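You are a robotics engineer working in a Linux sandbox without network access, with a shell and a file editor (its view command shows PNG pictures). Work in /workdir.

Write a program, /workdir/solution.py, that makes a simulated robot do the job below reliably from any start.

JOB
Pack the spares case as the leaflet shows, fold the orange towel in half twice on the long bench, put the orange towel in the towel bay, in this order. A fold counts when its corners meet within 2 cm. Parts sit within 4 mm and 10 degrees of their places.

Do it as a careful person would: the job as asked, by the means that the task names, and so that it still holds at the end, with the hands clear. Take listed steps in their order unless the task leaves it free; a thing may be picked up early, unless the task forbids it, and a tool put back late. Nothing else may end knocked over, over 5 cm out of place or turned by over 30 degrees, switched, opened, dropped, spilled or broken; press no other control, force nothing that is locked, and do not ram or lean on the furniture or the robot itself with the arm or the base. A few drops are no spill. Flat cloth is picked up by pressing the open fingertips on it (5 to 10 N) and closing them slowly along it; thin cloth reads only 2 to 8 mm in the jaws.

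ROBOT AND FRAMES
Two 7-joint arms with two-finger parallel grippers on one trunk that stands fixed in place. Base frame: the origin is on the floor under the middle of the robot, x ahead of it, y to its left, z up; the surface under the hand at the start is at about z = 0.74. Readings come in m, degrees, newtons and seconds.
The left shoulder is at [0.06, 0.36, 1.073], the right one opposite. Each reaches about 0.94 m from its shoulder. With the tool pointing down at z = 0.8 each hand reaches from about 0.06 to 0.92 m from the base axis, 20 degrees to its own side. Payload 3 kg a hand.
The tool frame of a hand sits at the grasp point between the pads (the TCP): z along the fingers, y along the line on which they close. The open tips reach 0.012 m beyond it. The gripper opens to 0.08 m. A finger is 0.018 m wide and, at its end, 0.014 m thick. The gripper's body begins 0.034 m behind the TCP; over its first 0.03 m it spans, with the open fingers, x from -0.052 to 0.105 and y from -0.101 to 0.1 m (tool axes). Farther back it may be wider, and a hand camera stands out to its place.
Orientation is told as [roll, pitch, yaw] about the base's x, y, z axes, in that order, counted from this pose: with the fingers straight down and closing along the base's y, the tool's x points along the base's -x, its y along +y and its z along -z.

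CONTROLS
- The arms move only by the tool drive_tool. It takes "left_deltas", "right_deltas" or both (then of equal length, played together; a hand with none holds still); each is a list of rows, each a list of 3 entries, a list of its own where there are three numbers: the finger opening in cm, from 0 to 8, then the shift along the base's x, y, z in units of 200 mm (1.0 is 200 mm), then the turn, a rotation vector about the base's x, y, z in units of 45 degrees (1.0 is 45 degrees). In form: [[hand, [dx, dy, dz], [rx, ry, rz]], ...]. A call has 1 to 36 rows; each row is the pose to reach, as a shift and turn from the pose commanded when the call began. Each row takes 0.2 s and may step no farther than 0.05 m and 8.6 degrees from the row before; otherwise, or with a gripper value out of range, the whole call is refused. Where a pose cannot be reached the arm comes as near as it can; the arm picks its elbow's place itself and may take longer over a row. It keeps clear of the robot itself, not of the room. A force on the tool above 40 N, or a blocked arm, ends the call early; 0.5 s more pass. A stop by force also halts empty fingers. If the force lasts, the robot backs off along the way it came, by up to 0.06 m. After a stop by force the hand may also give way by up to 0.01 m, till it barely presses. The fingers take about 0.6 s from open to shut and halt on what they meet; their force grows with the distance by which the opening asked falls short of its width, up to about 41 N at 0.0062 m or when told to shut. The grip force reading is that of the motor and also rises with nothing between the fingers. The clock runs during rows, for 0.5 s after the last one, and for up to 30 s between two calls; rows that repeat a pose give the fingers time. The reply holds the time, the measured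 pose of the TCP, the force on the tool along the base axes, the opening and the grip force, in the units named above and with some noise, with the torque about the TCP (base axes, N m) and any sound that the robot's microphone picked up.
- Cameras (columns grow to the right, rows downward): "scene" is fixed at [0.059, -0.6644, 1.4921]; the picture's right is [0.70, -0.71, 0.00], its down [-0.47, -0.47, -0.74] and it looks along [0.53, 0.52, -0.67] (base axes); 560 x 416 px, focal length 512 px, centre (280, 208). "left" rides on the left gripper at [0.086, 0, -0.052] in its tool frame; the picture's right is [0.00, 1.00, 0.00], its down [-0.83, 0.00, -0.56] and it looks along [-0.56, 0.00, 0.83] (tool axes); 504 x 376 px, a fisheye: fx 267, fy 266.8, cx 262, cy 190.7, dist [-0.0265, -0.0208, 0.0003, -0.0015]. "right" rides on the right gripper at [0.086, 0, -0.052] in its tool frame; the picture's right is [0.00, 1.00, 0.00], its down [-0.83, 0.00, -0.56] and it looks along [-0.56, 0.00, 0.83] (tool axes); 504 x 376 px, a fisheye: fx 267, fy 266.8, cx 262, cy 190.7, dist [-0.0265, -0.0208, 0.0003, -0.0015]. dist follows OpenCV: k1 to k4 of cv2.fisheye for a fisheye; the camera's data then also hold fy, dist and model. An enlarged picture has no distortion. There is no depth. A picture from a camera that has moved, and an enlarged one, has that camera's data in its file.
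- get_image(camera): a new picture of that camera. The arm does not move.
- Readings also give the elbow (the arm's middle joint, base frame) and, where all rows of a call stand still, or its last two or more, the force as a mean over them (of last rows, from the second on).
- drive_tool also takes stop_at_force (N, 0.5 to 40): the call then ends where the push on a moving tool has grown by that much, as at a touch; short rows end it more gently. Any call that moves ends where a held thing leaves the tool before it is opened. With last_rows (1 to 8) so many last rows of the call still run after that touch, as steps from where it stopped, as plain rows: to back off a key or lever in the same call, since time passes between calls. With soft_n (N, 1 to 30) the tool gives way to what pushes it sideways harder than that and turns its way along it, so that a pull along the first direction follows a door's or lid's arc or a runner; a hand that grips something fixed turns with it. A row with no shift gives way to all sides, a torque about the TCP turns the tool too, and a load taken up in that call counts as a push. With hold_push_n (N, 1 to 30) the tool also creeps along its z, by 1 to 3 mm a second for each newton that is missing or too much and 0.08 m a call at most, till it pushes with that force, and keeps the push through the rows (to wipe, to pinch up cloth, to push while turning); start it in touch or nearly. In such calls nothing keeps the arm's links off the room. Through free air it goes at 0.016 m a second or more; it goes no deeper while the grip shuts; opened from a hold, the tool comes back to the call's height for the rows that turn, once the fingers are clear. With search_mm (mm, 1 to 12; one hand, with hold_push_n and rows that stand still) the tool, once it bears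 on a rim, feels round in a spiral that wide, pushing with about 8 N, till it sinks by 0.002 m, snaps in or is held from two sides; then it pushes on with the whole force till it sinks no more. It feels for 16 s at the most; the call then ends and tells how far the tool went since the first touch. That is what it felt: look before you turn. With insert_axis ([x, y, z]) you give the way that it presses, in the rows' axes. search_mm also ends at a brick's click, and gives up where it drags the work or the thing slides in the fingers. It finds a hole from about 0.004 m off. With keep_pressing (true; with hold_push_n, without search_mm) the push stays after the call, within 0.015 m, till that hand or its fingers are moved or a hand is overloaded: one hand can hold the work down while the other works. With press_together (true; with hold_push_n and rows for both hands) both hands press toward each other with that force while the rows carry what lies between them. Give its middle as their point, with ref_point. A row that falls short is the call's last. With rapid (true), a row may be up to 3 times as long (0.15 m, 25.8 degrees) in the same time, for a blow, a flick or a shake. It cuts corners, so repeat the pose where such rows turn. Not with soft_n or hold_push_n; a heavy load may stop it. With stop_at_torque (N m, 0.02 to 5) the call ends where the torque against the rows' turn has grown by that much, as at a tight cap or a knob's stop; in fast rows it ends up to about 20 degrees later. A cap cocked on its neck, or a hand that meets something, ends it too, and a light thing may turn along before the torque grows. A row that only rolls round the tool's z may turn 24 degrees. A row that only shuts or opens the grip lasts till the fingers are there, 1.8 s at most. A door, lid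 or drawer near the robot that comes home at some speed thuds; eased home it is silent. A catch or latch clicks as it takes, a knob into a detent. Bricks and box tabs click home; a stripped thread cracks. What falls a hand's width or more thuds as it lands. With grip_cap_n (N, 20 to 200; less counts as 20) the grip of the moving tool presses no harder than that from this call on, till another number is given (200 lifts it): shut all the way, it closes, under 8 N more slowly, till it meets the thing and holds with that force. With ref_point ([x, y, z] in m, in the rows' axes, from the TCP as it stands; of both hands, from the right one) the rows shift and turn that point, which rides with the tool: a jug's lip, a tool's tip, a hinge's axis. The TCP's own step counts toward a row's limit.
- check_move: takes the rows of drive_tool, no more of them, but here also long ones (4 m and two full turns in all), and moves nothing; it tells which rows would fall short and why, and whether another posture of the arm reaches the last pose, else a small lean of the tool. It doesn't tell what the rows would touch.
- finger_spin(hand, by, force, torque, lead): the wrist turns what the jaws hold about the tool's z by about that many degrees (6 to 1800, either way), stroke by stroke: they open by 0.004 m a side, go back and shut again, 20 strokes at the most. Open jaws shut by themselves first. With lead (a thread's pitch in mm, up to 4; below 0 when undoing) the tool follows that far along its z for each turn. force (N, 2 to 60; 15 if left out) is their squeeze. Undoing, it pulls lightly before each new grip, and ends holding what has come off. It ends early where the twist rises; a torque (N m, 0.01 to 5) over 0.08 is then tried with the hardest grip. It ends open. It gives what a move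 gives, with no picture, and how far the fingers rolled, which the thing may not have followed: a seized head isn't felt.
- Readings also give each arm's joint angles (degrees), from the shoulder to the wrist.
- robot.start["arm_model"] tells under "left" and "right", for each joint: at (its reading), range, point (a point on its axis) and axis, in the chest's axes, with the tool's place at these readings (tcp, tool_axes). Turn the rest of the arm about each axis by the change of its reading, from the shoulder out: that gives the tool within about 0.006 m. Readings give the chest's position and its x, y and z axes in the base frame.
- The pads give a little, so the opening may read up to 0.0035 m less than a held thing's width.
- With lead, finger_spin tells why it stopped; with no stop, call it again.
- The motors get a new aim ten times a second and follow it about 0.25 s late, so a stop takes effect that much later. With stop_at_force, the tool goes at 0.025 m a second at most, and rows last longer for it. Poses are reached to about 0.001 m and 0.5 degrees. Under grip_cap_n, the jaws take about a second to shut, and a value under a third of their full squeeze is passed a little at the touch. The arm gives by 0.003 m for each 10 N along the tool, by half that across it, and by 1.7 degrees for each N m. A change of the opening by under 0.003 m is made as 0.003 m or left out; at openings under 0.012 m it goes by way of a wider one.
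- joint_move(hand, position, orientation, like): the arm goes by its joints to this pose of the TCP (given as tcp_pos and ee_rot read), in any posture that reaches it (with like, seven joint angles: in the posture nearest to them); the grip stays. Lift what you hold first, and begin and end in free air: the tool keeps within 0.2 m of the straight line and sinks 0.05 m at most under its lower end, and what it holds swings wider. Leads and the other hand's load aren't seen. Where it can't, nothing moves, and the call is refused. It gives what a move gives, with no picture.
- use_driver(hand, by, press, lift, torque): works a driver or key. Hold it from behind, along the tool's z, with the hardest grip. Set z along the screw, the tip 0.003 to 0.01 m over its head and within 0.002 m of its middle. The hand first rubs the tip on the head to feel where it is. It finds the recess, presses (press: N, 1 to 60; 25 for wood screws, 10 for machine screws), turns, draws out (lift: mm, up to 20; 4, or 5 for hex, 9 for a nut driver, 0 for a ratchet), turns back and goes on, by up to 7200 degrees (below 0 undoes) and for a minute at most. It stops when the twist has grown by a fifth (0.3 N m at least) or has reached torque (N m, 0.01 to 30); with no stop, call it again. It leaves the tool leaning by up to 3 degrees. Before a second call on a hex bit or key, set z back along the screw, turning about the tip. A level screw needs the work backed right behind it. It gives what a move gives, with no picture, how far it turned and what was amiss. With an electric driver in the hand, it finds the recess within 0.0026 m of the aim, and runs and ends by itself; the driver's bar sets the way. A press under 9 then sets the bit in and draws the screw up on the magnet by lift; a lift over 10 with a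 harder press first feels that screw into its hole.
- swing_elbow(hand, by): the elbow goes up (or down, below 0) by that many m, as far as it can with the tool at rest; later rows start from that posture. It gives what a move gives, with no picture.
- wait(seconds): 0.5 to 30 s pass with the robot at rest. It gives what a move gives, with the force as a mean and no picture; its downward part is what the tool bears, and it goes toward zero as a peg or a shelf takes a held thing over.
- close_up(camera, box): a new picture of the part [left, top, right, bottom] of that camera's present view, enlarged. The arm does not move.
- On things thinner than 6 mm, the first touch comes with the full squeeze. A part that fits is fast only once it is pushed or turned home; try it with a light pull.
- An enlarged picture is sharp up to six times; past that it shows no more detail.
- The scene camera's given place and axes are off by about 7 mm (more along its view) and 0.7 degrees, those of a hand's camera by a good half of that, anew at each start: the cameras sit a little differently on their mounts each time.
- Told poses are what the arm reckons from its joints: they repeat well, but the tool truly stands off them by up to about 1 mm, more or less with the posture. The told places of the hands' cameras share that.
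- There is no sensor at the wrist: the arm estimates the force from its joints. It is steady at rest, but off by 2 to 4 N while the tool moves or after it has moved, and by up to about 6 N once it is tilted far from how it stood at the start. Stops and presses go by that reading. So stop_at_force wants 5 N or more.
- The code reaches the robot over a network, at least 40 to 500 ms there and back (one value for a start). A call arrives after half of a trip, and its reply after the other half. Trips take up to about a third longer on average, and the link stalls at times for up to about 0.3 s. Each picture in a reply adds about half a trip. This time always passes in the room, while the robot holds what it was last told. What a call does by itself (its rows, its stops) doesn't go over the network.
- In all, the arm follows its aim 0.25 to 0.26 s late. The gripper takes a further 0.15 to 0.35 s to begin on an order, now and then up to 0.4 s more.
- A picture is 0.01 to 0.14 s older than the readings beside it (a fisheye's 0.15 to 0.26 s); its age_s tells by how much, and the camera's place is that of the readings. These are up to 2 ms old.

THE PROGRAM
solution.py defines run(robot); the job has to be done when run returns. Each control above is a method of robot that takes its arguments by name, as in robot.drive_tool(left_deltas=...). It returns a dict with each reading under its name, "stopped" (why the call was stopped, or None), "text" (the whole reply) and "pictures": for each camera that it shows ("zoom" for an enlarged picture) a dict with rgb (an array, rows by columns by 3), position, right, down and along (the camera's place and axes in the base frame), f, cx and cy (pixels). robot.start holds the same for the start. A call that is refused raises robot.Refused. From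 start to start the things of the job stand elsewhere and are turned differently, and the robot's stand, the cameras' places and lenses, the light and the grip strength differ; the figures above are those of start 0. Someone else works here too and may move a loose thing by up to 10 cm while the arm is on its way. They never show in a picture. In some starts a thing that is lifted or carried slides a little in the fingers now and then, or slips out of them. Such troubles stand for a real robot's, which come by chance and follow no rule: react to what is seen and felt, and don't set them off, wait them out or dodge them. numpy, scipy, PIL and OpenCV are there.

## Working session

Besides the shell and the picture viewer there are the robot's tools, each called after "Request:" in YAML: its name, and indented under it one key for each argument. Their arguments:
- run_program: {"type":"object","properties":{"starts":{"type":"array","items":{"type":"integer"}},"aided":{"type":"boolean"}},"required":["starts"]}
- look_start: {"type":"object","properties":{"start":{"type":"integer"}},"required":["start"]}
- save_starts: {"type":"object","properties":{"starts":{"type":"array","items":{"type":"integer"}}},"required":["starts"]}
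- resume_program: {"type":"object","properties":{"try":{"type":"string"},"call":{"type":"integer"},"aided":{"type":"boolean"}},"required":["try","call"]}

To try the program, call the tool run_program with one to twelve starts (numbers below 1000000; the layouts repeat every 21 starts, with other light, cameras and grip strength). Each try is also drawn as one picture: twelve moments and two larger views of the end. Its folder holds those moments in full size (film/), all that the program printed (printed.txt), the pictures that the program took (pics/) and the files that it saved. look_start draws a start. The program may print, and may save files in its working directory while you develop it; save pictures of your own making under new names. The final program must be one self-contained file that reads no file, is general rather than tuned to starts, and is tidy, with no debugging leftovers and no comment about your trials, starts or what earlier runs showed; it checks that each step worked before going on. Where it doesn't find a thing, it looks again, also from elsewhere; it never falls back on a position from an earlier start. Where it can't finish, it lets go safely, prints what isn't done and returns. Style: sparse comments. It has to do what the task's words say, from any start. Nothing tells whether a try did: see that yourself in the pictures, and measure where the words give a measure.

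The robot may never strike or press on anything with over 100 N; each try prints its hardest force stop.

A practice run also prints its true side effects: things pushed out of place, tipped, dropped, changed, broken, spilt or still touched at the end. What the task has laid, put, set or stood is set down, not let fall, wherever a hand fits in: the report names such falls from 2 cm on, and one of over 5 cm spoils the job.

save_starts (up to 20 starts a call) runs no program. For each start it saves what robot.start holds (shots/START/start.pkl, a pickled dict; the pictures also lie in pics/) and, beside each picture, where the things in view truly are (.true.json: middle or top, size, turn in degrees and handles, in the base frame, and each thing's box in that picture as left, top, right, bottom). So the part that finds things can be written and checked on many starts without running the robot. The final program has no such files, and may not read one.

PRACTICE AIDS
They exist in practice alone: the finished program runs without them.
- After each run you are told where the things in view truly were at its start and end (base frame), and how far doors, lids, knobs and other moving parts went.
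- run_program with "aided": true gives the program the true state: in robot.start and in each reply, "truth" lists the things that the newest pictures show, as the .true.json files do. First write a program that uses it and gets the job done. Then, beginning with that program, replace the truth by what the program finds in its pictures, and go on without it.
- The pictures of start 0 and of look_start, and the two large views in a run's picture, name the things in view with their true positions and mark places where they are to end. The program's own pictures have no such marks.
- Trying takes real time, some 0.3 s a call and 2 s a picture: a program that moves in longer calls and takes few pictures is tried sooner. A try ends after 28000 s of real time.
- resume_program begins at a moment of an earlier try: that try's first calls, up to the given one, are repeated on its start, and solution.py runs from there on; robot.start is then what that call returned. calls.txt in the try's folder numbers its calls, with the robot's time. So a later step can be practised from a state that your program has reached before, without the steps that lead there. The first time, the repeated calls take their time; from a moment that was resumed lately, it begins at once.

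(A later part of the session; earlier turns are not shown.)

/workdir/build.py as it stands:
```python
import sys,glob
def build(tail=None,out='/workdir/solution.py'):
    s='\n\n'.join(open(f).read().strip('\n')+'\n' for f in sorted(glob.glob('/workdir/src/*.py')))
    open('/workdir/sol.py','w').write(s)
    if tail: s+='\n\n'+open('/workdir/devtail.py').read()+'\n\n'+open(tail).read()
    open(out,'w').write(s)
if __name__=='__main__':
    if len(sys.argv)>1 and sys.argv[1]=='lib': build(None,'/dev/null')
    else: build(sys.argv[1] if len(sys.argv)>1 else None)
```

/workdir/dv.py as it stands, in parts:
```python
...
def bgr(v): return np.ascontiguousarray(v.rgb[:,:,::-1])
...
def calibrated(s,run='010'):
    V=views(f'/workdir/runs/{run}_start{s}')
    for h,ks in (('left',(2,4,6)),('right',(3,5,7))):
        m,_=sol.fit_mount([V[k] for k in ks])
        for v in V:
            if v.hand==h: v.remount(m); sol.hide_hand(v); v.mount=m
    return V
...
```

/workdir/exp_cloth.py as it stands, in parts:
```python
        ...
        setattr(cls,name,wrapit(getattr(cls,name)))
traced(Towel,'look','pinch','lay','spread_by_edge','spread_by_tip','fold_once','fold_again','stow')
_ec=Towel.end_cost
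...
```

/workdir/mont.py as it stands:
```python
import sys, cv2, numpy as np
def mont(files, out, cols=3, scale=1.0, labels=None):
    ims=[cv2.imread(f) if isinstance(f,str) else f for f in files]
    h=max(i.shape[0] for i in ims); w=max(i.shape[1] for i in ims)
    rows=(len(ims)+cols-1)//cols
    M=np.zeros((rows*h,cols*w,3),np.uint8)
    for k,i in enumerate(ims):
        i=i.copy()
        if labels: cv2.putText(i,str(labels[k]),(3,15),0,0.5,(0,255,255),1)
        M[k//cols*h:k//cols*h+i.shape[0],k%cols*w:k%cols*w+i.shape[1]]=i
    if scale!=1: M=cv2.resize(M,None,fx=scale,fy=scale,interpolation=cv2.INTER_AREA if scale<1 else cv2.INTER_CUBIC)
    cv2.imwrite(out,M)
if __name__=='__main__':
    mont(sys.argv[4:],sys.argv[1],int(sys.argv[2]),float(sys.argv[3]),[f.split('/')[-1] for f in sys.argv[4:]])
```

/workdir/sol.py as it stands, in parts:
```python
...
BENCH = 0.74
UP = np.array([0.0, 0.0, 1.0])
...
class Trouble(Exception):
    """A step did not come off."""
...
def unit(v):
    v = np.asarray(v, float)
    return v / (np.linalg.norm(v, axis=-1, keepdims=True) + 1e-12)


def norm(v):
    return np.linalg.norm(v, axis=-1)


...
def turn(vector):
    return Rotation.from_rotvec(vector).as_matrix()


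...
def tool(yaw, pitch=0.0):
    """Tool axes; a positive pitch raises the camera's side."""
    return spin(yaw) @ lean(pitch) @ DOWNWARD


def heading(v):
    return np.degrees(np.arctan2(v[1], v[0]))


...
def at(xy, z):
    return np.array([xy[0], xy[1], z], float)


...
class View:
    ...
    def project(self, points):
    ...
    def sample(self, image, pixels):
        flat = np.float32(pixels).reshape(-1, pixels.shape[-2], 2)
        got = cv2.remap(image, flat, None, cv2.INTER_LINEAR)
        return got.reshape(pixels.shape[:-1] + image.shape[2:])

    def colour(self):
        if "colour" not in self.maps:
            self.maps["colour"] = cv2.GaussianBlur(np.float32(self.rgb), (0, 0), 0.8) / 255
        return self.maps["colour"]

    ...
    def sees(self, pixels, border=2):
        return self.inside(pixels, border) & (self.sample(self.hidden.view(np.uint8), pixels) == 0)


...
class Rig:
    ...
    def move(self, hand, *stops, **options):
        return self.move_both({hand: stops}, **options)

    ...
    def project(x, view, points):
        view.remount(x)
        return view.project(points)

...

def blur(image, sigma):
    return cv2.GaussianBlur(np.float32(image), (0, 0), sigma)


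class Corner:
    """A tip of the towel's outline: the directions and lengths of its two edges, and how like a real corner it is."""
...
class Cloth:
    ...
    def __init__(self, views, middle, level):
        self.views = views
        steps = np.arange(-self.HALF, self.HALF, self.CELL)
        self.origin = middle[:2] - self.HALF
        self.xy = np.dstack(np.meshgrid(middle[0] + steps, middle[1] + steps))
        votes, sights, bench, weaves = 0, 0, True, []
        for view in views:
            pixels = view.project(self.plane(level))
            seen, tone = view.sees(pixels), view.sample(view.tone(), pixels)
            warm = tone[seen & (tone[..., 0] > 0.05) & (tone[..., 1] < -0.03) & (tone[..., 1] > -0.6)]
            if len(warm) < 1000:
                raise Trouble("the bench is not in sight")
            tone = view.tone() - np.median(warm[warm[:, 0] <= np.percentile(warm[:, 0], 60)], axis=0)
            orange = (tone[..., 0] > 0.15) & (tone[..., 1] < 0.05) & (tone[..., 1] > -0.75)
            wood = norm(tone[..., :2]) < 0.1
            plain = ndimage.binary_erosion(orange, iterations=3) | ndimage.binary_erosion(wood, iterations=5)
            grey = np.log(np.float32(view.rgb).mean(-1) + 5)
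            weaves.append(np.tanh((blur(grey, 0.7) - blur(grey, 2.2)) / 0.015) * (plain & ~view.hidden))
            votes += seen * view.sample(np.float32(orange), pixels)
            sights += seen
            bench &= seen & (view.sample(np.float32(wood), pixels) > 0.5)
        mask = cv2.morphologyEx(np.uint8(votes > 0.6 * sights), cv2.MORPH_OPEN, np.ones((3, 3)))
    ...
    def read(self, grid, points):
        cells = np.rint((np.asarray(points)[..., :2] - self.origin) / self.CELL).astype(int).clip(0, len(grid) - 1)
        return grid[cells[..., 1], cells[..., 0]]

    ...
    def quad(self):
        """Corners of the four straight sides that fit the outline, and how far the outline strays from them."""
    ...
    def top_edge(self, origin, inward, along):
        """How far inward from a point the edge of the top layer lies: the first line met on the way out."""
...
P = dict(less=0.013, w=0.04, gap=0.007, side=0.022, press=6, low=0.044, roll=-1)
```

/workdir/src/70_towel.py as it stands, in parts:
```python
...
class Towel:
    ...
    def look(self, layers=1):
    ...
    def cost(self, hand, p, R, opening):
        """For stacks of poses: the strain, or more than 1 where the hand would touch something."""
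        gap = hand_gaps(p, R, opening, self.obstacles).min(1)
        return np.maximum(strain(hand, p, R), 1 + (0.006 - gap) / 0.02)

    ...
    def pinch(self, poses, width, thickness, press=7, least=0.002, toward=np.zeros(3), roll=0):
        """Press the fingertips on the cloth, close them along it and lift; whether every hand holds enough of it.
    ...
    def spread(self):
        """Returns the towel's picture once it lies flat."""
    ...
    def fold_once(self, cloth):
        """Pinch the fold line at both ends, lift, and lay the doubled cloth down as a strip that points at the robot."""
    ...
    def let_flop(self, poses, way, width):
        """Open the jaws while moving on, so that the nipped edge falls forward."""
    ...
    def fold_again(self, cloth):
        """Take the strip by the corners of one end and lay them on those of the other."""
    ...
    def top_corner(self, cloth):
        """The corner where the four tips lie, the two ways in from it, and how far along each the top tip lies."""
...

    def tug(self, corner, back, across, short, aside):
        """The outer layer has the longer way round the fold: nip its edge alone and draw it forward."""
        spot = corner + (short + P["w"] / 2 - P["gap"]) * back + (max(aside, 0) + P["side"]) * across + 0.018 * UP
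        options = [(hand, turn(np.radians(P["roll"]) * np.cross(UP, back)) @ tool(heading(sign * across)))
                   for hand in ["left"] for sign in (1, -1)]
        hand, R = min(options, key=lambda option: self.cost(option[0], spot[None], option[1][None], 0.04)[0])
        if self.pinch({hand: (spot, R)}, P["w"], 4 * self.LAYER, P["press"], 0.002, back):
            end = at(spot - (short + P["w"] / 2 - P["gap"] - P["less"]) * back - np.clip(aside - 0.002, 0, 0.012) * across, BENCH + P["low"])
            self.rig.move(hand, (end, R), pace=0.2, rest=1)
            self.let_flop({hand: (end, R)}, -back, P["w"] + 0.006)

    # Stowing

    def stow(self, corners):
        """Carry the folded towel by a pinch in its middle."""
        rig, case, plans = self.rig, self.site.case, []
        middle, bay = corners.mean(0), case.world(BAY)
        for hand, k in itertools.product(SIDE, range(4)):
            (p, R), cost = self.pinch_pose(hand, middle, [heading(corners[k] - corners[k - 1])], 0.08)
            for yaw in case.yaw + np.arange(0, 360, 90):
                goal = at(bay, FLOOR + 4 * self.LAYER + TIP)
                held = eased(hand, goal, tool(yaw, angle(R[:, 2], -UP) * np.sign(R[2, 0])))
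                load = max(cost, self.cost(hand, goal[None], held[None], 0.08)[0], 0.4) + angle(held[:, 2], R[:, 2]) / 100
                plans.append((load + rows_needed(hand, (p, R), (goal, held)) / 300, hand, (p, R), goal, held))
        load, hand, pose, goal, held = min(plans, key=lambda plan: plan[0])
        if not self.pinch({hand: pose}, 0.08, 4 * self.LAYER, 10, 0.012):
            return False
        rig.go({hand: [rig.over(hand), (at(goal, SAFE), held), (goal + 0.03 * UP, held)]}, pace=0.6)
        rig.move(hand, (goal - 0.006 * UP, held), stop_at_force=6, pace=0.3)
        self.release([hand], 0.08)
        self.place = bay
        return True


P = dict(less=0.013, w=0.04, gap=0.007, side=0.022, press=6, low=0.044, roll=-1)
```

View /workdir/tmp/m.png

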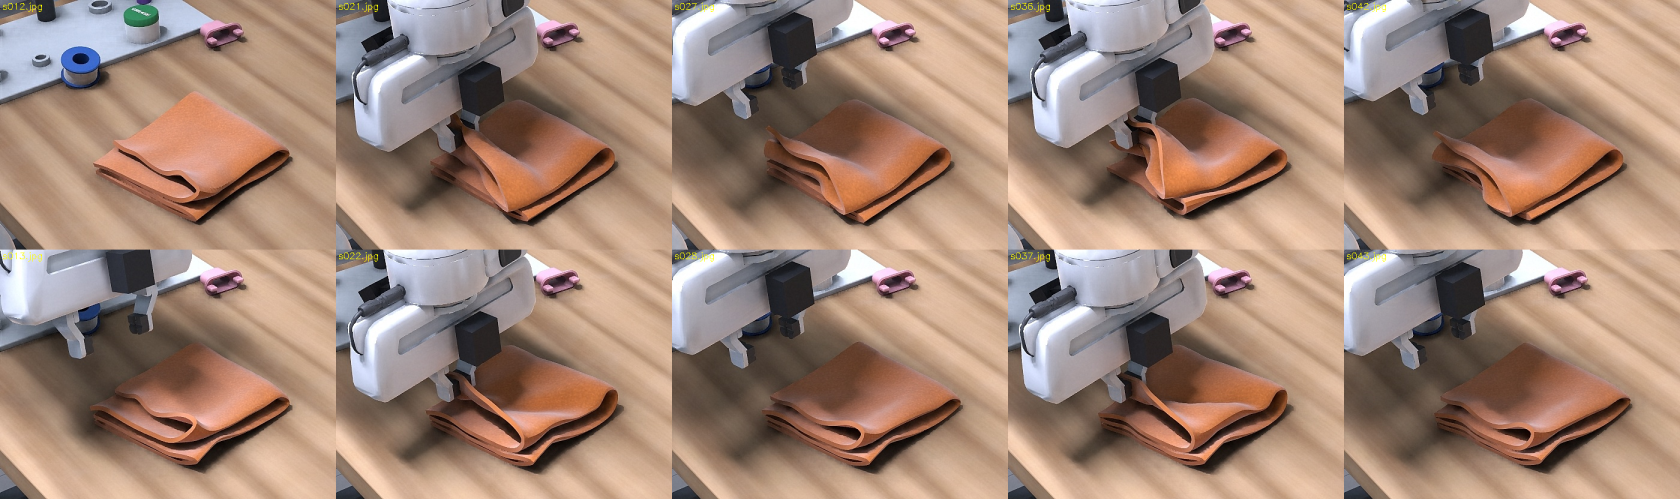

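```bash
cd /workdir && python3 - <<'E'
s=open('src/70_towel.py').read()
a=s.index('    def tug'); b=s.index('    # Stowing')
s=s[:a]+'''    def tug(self, corner, back, across, short, aside):
        """The outer layer has the longer way round the fold: nip its edge alone and draw it forward."""
        spot = corner + (short + 0.013) * back + (max(aside, 0) + 0.022) * across + 0.018 * UP
        options = [(hand, turn(np.radians(-2) * np.cross(UP, back)) @ tool(heading(sign * across)))
                   for hand in SIDE for sign in (1, -1)]
        hand, R = min(options, key=lambda option: self.cost(option[0], spot[None], option[1][None], 0.04)[0])
        if self.pinch({hand: (spot, R)}, 0.04, 4 * self.LAYER, 6, 0.002, back):
            end = at(corner + 0.014 * back + (0.026 + 0.3 * max(aside, 0)) * across, BENCH + 0.044)
            self.rig.move(hand, (end, R), pace=0.2, rest=1)
            self.let_flop({hand: (end, R)}, -back, 0.046)

    def is_strip(self, cloth):
        corners, stray = cloth.quad()
        sides = np.sort(norm(corners - np.roll(corners, 1, axis=0)))
        if stray > 0.014 or sides[2] < 0.92 * self.EDGE or sides[0] < 0.12 or sides[1] > 0.152:
            return False
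        a, b = corners[np.argsort(corners @ self.open_side)[2:]] + 2 * self.LAYER * UP
        inward = unit(cloth.centre - at((a + b) / 2, BENCH))
        return all(cloth.top_edge(p + 0.01 * unit(q - p), inward, unit(q - p)) < 0.014 for p, q in ((a, b), (b, a)))

    def gap(self, cloth):
        """How far apart the four tips of the twice folded towel lie, as far as that shows from above."""
        corners, stray = cloth.quad()
        sides = norm(corners - np.roll(corners, 1, axis=0))
        if stray > 0.015 or sides.min() < 0.115 or sides.max() > 0.168:
            return np.inf
        return np.hypot(*self.top_corner(cloth)[3:])

    def fold_twice(self):
        """Returns the picture of the folded towel, or None if the folds did not come off."""
        if not self.fold_once(self.spread()):
            return None
        for _ in range(3):
            cloth = self.look(2)
            if not self.is_strip(cloth):
                return None
            if self.fold_again(cloth):
                break
        for tugs in range(4):
            cloth = self.look(4)
            gap = self.gap(cloth)
            if gap < 0.014 + 0.0015 * tugs:
                return cloth
            if gap > 0.048 or tugs == 3:
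                return None
            self.tug(*self.top_corner(cloth))

'''+s[b:]
s=s[:s.index('P = dict')].rstrip('\n')+'\n'
open('src/70_towel.py','w').write(s)
E
sed -i "s/'fold_again','stow')/'fold_again','stow','is_strip','gap','top_corner')/" exp_cloth.py
python3 build.py lib; cat tmp/casefit.py; cat exp_collect.py
```

```text
import sys; sys.path.insert(0,'/workdir')
from dv import *; from sol import *
np.set_printoptions(precision=4,suppress=True,linewidth=200)
def yellow(v):
    c=v.colour(); return np.ascontiguousarray(c[...,:2].mean(-1)-c[...,2])
# geometry: pockets (x,y,r)*10, mouth hy, foam z, floor z, inner hx, inner y0, divider y, rim z
G=np.array([[-.065,-.042,.021],[-.002,-.042,.017],[.058,-.042,.0225],[-.059,-.098,.016],[.004,-.098,.0153],[.061,-.098,.0128],[-.069,-.146,.0108],[-.026,-.146,.0125],[.024,-.146,.0127],[.067,-.146,.0096]]).ravel()
G=np.r_[G,.0095,.757,.745,.093,-.171,-.010,.770]
def hide(v):
    p,R=v.tool; m=np.zeros(v.shape,np.uint8)
    for lo,hi in hand_boxes(v.opening)[:5]:
        uv=v.project(box_corners(lo-.004,hi+.004)@R.T+p); cv2.fillConvexPoly(m,cv2.convexHull(np.int32(uv.clip(-9e3,9e3))),1)
    v.hidden=m>0
def geom(g):
    P=[];T=[];K=[]
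    for i in range(10):
        x,y,r=g[3*i:3*i+3]; r0=G0[3*i+2]
        p,t=rounded_box(r0,G0[30],.003,.002) if i==3 else rounded_box(r0,r0,r0,.002)
        p=p*[r/r0,g[30]/G0[30] if i==3 else r/r0,1]+[x,y,0]
        for k,z in enumerate((g[31],g[32])): P.append(p+[0,0,z]); T.append(t); K+=[(i,k)]*len(p)
    p,t=rounded_box(.093,.0805,.008,.004); ok=(np.abs(t).max(1)>.999); p,t=p[ok],t[ok]
    p=p*[g[33]/.093,(g[35]-g[34])/.161,1]+[0,(g[35]+g[34])/2,0]
    for k,z in ((1,g[31]),(0,g[36])): P.append(p+[0,0,z]); T.append(-t); K+=[(10,k)]*len(p)
    return np.vstack(P),np.vstack(T),np.array(K)
G0=G.copy()
S=(4,1,12,10,6,15); D={}
for s in S:
    V=views(f'/workdir/runs/010_start{s}'); c=V[8].truth['yellow spares case']; vs=[V[k] for k in (8,11,14,15)]
    for v in vs: hide(v)
    D[s]=dict(v=vs,x=np.r_[c['centre'][:2],np.radians(c['yaw']),np.zeros(6)],c=c)
def proj(x,v,pts):
    v.remount(x[3:9]); return v.project(pts@spin(np.degrees(x[2])).T+[x[0],x[1],0])
def vis(x,v,g):
    P,T,K=geom(g); v.remount(x[3:9]); eye=(v.eye-[x[0],x[1],0])@spin(np.degrees(x[2])); d=eye-P
    out=T[:,[1,0,2]]*[1,-1,0]; f=np.sum(unit(d*[1,1,0])*out,1)
    ok=np.where(K[:,0]==10,np.where(K[:,1]==0,f<-.1,f>.1),np.where(K[:,1]==0,f>0,f<0))
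    for i in range(10):
        m=K[:,0]==i; dz=np.where(K[m,1]==0,g[32]-g[31],g[31]-g[32]); q=P[m]+d[m]*(dz/d[m,2])[:,None]-[g[3*i],g[3*i+1],0]
        ok[m]&=(norm(q[:,:2])<g[3*i+2]-.001) if i!=3 else (np.abs(q[:,:2])<[g[11]-.001,g[30]-.001]).all(1)
    q=P+d*((.77-P[:,2])/d[:,2])[:,None]; ok&=(K[:,0]==10)|((np.abs(q[:,0])<.091)&(q[:,1]<-.012)&(q[:,1]>-.169))
    return ok,P,T
def prior(x): return np.r_[x[3:6]/.003,x[6:9]/.005]
for it in range(3):
  for s in S:
    d=D[s]
    def outl(x,v):
        ok,P,T=vis(x,v,G); return P[ok],T[ok],.35
    d['x'],sup=snap(d['x'],d['v'],outl,proj,[.008,.006,.004,.003,.002,.0015] if it==0 else [.002,.0015],prior,yellow)
    if it==2: print(s,d['x'][:2]-d['c']['centre'][:2],np.degrees(d['x'][2])-d['c']['yaw'],d['x'][3:6]*1000,np.degrees(d['x'][6:]),np.array(sup)[:,0])
  # joint
  allv=[]
  for k,s in enumerate(S):
    for v in D[s]['v']: v.k=k; allv.append(v)
  X=np.r_[G,np.concatenate([D[s]['x'] for s in S])]; n=len(G); cache={}
  def gm(g):
    key=g.tobytes()
    if key not in cache: cache[key]=geom(g)[0]
    return cache[key]
  def outl(X,v):
    ok,P,T=vis(X[n+9*v.k:][:9],v,X[:n]); return np.c_[np.nonzero(ok)[0],0*P[ok]],np.c_[np.zeros(ok.sum()),T[ok]],.35
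  X,sup=snap(X,allv,outl,lambda X,v,p: proj(X[n+9*v.k:][:9],v,gm(X[:n])[p[:,0].astype(int)]+p[:,1:]),[.002],
     lambda X: np.r_[(X[:n]-G0)/.01,(X[32]-.745)/.0001,(X[34]+.171)/.00003,np.concatenate([prior(X[n+9*k:][:9]) for k in range(len(S))])],yellow)
  G=X[:n]
  for k,s in enumerate(S): D[s]['x']=X[n+9*k:][:9]
print(G[:30].reshape(10,3),G[30:])
pickle.dump({s:D[s]['x'] for s in S},open('tmp/cal.pkl','wb'))
def run(robot):
    robot=spy(robot); rig=Rig(robot)
    rig.move_both({'left':[(np.array([.45,.22,1.13]),tool(0,22))],'right':[(np.array([.5,-.35,1.13]),tool(0,22))]},rest=2)
    for h in SIDE: rig.look(h)
    for g in (.08,.045,.01):
        rig.set_grip(SIDE,[g]*4)
        for h in SIDE:
            p,R=rig.pose(h); rig.look(h,p-R[:,2]*.008,g/2+.028)
    rig.set_grip(SIDE,[.08]*2)
    T=robot.T; b=T['spares board']; B=at(b['centre'],.76); ya=wrap(b['yaw']+90); e=bearing(ya); n=bearing(ya+90)
    c=T['yellow spares case']; C=at(c['centre'],.76)
    def cam(eye,R): return (eye-R@LENS,R)
    L=[cam(B-.2*e+.38*UP,tool(ya,3)),cam(B+.15*n+.36*UP,tool(ya-90,3)),cam(B-.13*n+.36*UP,tool(ya+80,6))]
    az=heading(C-[.06,-.36,0])
    Rr=[cam(C-.2*bearing(az+a)+.3*UP,tool(az+a,-5)) for a in (0,-80,80)]
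    Rr[0]=cam(C-.2*bearing(az)+.36*UP,tool(az,0))
    for k in range(3):
        rig.move_both({'left':[L[k]],'right':[Rr[k]]},rest=2) if k<2 else (rig.move('right',Rr[k],rest=2))
        rig.look('right',C,.2)
        if k==2:
            rig.move('right',cam(C-.12*bearing(az)+.2*UP,tool(az,0)),rest=2)
            rig.look('right',C-.09*bearing(c['yaw']+90),.12)
            rig.move('left',L[k],rest=2)
        for s in (-1,1): rig.look('left',B+s*.12*e,.18)
    rig.move('left',(np.array([.4,.4,1.1]),tool(0)))
    t=T['orange towel']; P=at(t['centre'],.76)
    rig.move('right',cam(P-.13*e+.4*UP,tool(ya,5)),rest=2)
    rig.look('right',P,.2); rig.look('right')
    l=T.get('spares leaflet')
    if l: rig.look('right',np.array(l['centre']),.2)
    log(time.time()-T0)
```

View /workdir/start0/pics/000_scene.png

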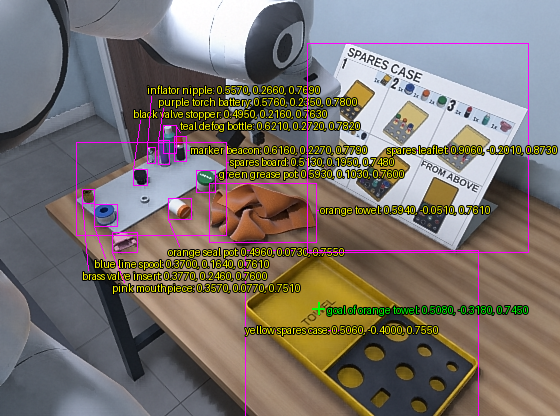

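```bash
cd /workdir && cat > tmp/s1.py <<'E'
import sys; sys.path.insert(0,'/workdir')
from dv import *
from sol import *
ims=[]
for s in (15,12,1,4,6,10):
    V=calibrated(s)
    X,Y=np.meshgrid(np.arange(1.25,.1,-.004),np.arange(.7,-.9,-.004),indexing='ij'); P=np.dstack([X,Y,0*X+.745])
    acc=0;W=0
    for v in V[:2]:
        px=v.project(P); w=v.sees(px)/norm(P-v.eye)**12
        acc=acc+v.sample(v.colour(),px)*w[...,None]; W=W+w
    im=np.uint8(255*acc/(W[...,None]+1e-9))[...,::-1]
    ims.append(np.hstack([im,cv2.resize(bgr(V[0]),(386,288))]))
cv2.imwrite('tmp/m.png',np.vstack([np.hstack(ims[i:i+2]) for i in (0,2,4)]))
E
python3 tmp/s1.py
```

```text
(no output)
```

View /workdir/tmp/m.png

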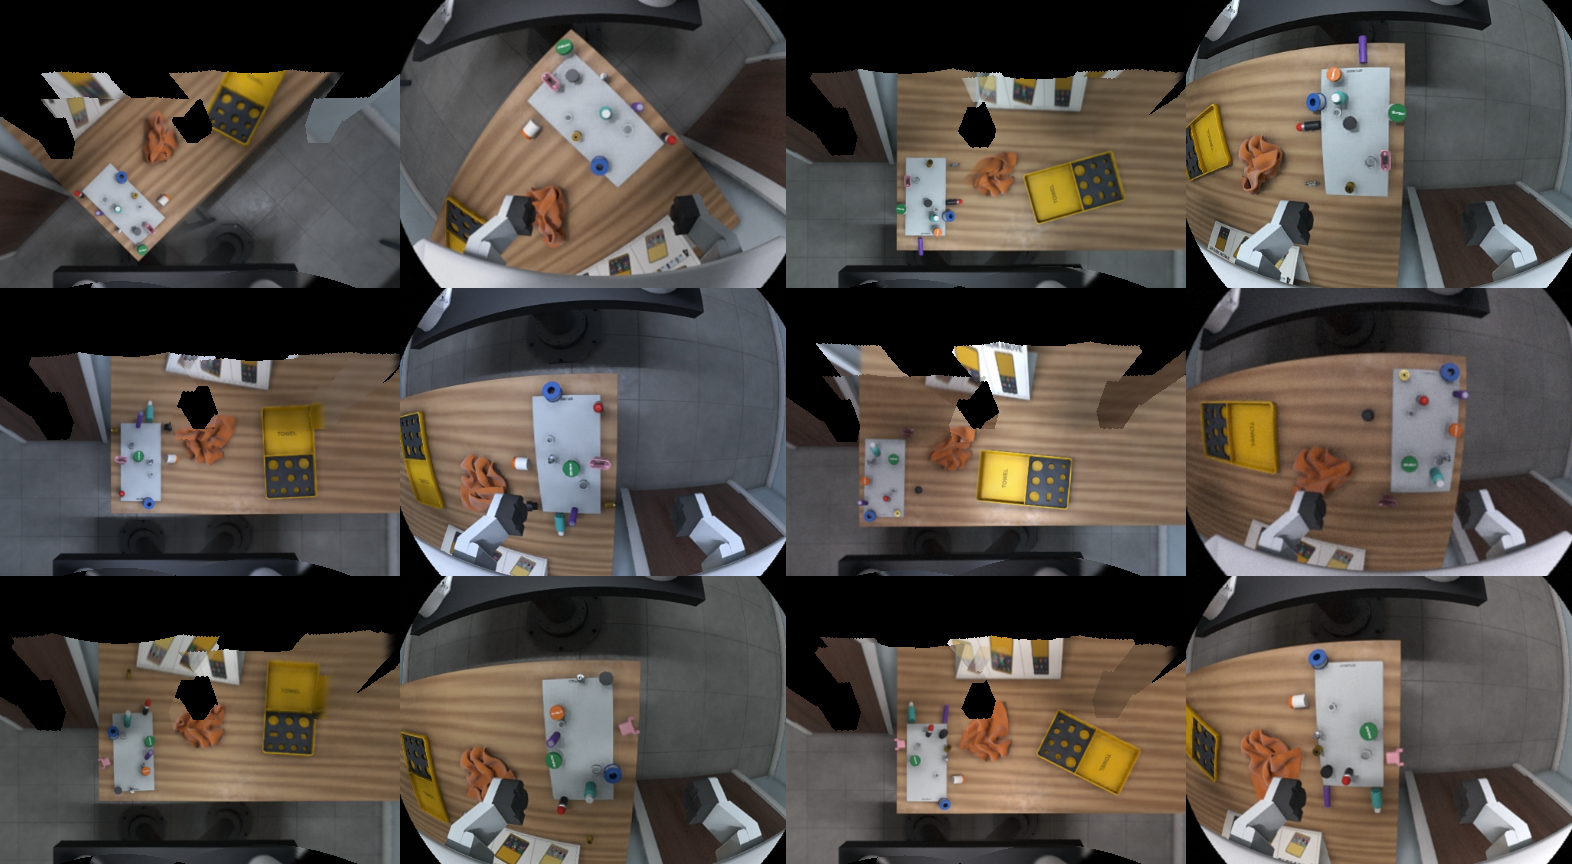

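```bash
cd /workdir && cat > tmp/s2.py <<'E'
import sys; sys.path.insert(0,'/workdir')
from dv import *
from sol import *
ims=[]
for s in (15,4,1):
    V=calibrated(s)
    ims.append(np.hstack([bgr(V[k])[:,:] for k in (9,12,17)]))
cv2.imwrite('tmp/m.png',np.vstack(ims))
L=pickle.load(open('tmp/labels.pkl','rb')); print(type(L), list(L.items())[0])
E
python3 tmp/s2.py | cut -c1-600
```

```text
<class 'dict'> (4, [('grease pot', array([0.55882523, 0.26764778, 0.76351049]), array([[ 0.03049119, -0.99950385, -0.00789625],
       [ 0.99952762,  0.03052044, -0.00361085],
       [ 0.00385006, -0.00778242,  0.9999623 ]])), ('seal pot', array([0.47396045, 0.37013408, 0.76733913]), array([[ 0.00860109, -0.9999602 ,  0.00237035],
       [ 0.99995172,  0.00861224,  0.00473218],
       [-0.00475241,  0.00232954,  0.99998599]])), ('line spool', array([0.34494605, 0.35772541, 0.76021659]), array([[ 4.19276737e-05, -9.99999982e-01,  1.84331165e-04],
       [ 9.99998875e-01,  4.16511950e-05, -1.49965024e-03],
       [ 1.49964253e-03,  1.84393835e-04,  9.99998859e-01]])), ('defog bottle', array([0.59248204, 0.33577499, 0.78188935]), array([[-0.11694152, -0.99313559, -0.00252555],
       [ 0.99313786, -0.11694454,  0.00108357],
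       [-0.00137148, -0.0023815 ,  0.99999622]])), ('marker beacon', array([0.41227703, 0.29142939, 0.77898188]), array([[-0.34976307, -0.93683704,  0.00146956],
       [ 0.93683609, -0.34975853,  0.00266581],
       [-0.00198344,  0.00230914,  0.99999537]])), ('valve stopper', array([0.44489852, 0.17139535, 0.75447928]), array([[-1.29772900e-01,  9.91543685e-01, -3.38511619e-04],
       [ 9.91543588e-01,  1.29773063e-01,  5.14290133e-04],
       [ 5.53870823e-04, -2.68908103e-04, -9.99999810e-01]])), ('valve insert', array([0.35424297, 0.25296386, 0.75940242]), array([[-0.13079324, -0.99140819,  0.00171326],
       [ 0.99140563, -0.13078758,  0.00307953],
       [-0.002829  ,  0.00210131,  0.99999379]])), ('mouthpiece', array([0.66969298, 0.2158969 , 0.75868819]), array([[ 3.39065062e-01, -9.40758001e-01, -3.04435855e-03],
       [ 9.40762243e-01,  3.39066941e-01, -1.08049346e-04],
       [ 1.13388963e-03, -2.82738182e-03,  9.99995360e-01]])), ('torch battery', array([0.39395564, 0.37574467, 0.78002253]), array([[ 4.34152462e-02, -9.99056761e-01,  8.39801609e-04],
       [ 9.99043879e-01,  4.34189825e-02,  5.11069277e-03],
       [-5.14233549e-03,  6.17116672e-04,  9.99986588e-01]])), ('inflator nipple', array([0.54405801, 0.35823586, 0.76872467]), array([[-0.02277801, -0.99973925,  0.00160873],
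       [ 0.99973965, -0.0227758 ,  0.00137478],
       [-0.00133779,  0.00163963,  0.99999776]]))])
```

View /workdir/tmp/m.png

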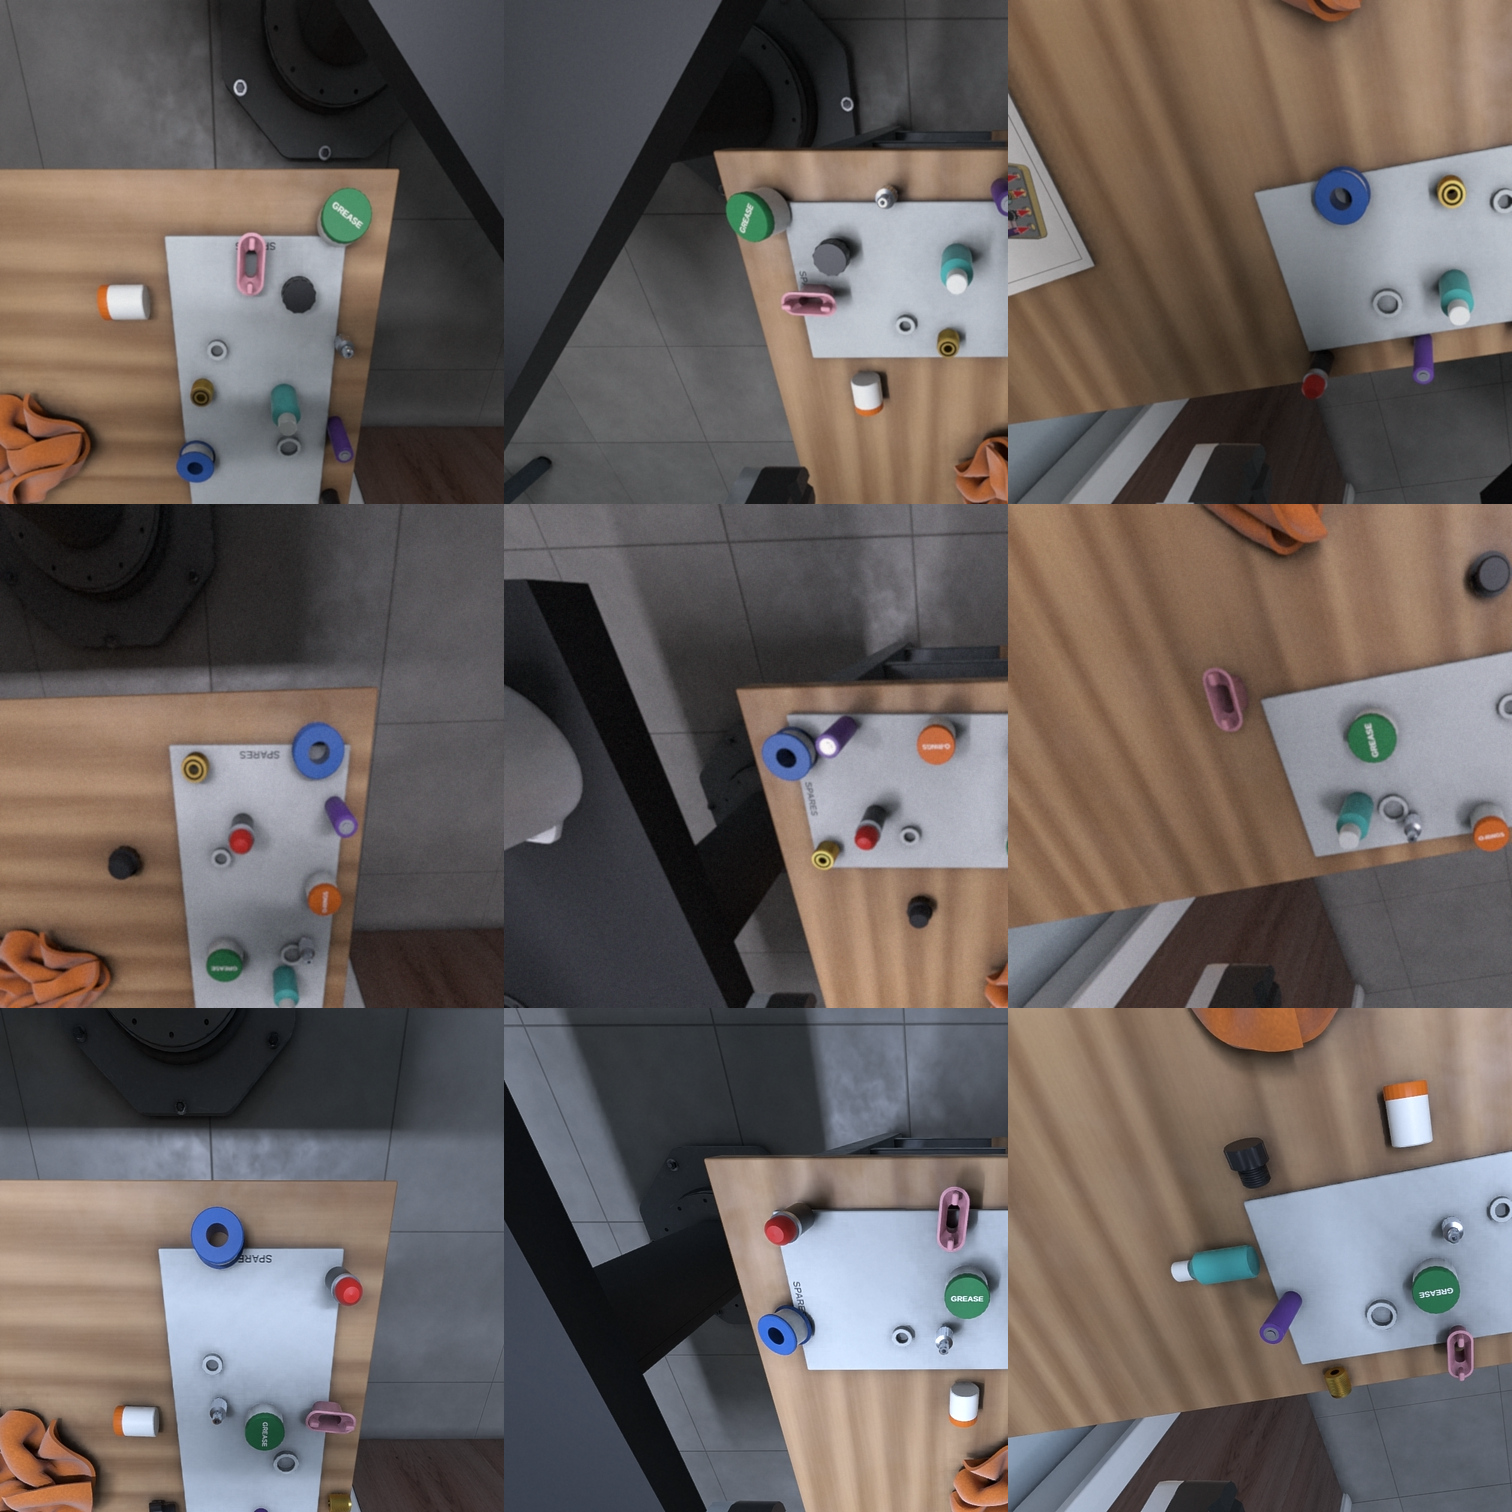

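```bash
cd /workdir && cat > src/12_colours.py <<'E'
# ---------------------------------------------------------------- telling materials by their colour

# Log ratios of red and of blue to green, relative to grey, and log brightness, relative to the bench's wood.
COLOURS = {
    "wood": (0.23, -0.27, 0.0), "grey": (0.0, 0.0, 0.0), "yellow": (0.26, -1.43, -0.2), "towel": (0.55, -0.5, -0.3),
    "brown": (0.25, -0.1, -1.3), "blue": (-0.43, 0.48, -0.3), "orange": (0.66, -0.78, -0.2),
    "green": (-0.73, -0.43, -0.45), "pink": (0.38, 0.07, -0.15), "red": (1.27, -0.11, -0.6),
    "teal": (-0.62, -0.03, -0.2), "brass": (0.22, -0.75, -0.45), "purple": (0.35, 0.64, -0.45),
}


def blur(image, sigma):
    return cv2.GaussianBlur(np.float32(image), (0, 0), sigma)


def ramp(x, low, high):
    return np.clip((x - low) / (high - low), 0, 1)


def wood_tone(tones):
    """The tone of the wood among samples of which it makes up a good part."""
    warm = tones[(tones[:, 0] > 0.05) & (tones[:, 1] < -0.03) & (tones[:, 1] > -0.6)]
    if len(warm) < 0.02 * len(tones) + 10:
        raise Trouble("the bench is not in sight")
    return np.median(warm[warm[:, 0] <= np.percentile(warm[:, 0], 60)], axis=0)


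def classify(tone, wood):
    """How likely each colour is at each pixel."""
    u, v, light = (tone[..., k] - float(wood[k] - COLOURS["wood"][k]) for k in range(3))
    odds = {}
    for name, (cu, cv, brightness) in COLOURS.items():
        depth = float(np.hypot(cu, cv))
        cu, cv = (cu / depth, cv / depth) if depth else (1.0, 0.0)
        along, across = (0.09, 0.05) if name == "wood" else (0.06 + 0.24 * depth, 0.06 + 0.07 * depth)
        spread = 1.2 if name == "grey" else 0.5
        odds[name] = np.exp(-0.5 * (((u * cu + v * cv - depth) / along) ** 2 + ((v * cu - u * cv) / across) ** 2
                                    + ((light - brightness) / spread) ** 2).clip(0, 60)) / (along * across * spread)
    total = sum(odds.values()) + 0.02
    return {name: odd / total for name, odd in odds.items()}
E
python3 - <<'E'
s=open('/workdir/src/60_cloth.py').read()
s=s.replace('''def blur(image, sigma):
    return cv2.GaussianBlur(np.float32(image), (0, 0), sigma)


''','')
s=s.replace('''            seen, tone = view.sees(pixels), view.sample(view.tone(), pixels)
            warm = tone[seen & (tone[..., 0] > 0.05) & (tone[..., 1] < -0.03) & (tone[..., 1] > -0.6)]
            if len(warm) < 1000:
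                raise Trouble("the bench is not in sight")
            tone = view.tone() - np.median(warm[warm[:, 0] <= np.percentile(warm[:, 0], 60)], axis=0)
''','''            seen = view.sees(pixels)
            tone = view.tone() - wood_tone(view.sample(view.tone(), pixels)[seen])
''')
open('/workdir/src/60_cloth.py','w').write(s)
E
python3 build.py lib; cat > tmp/s3.py <<'E'
import sys; sys.path.insert(0,'/workdir')
from dv import *
from sol import *
import time
PAL=dict(wood=(90,130,170),grey=(128,128,128),yellow=(0,255,255),towel=(0,80,200),brown=(30,30,80),blue=(255,60,0),orange=(0,150,255),green=(0,200,0),pink=(200,150,255),red=(0,0,255),teal=(200,200,0),brass=(0,150,150),purple=(200,0,150))
ims=[]
for s in (15,4,1,12,6,10):
    V=calibrated(s); row=[]
    for k in (0,9,17,8):
        v=V[k]; t=time.time(); P=classify(v.tone(),wood_tone(v.tone().reshape(-1,3))); t=time.time()-t
        im=np.uint8(sum(P[n][...,None]*np.array(c) for n,c in PAL.items()))
        row.append(cv2.resize(im,(int(im.shape[1]*280/im.shape[0]),280),interpolation=cv2.INTER_AREA))
    ims.append(np.hstack(row))
print(t,P['wood'].dtype)
cv2.imwrite('tmp/m.png',np.vstack(ims))
E
python3 tmp/s3.py
```

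```text
0.022271394729614258 float32
```

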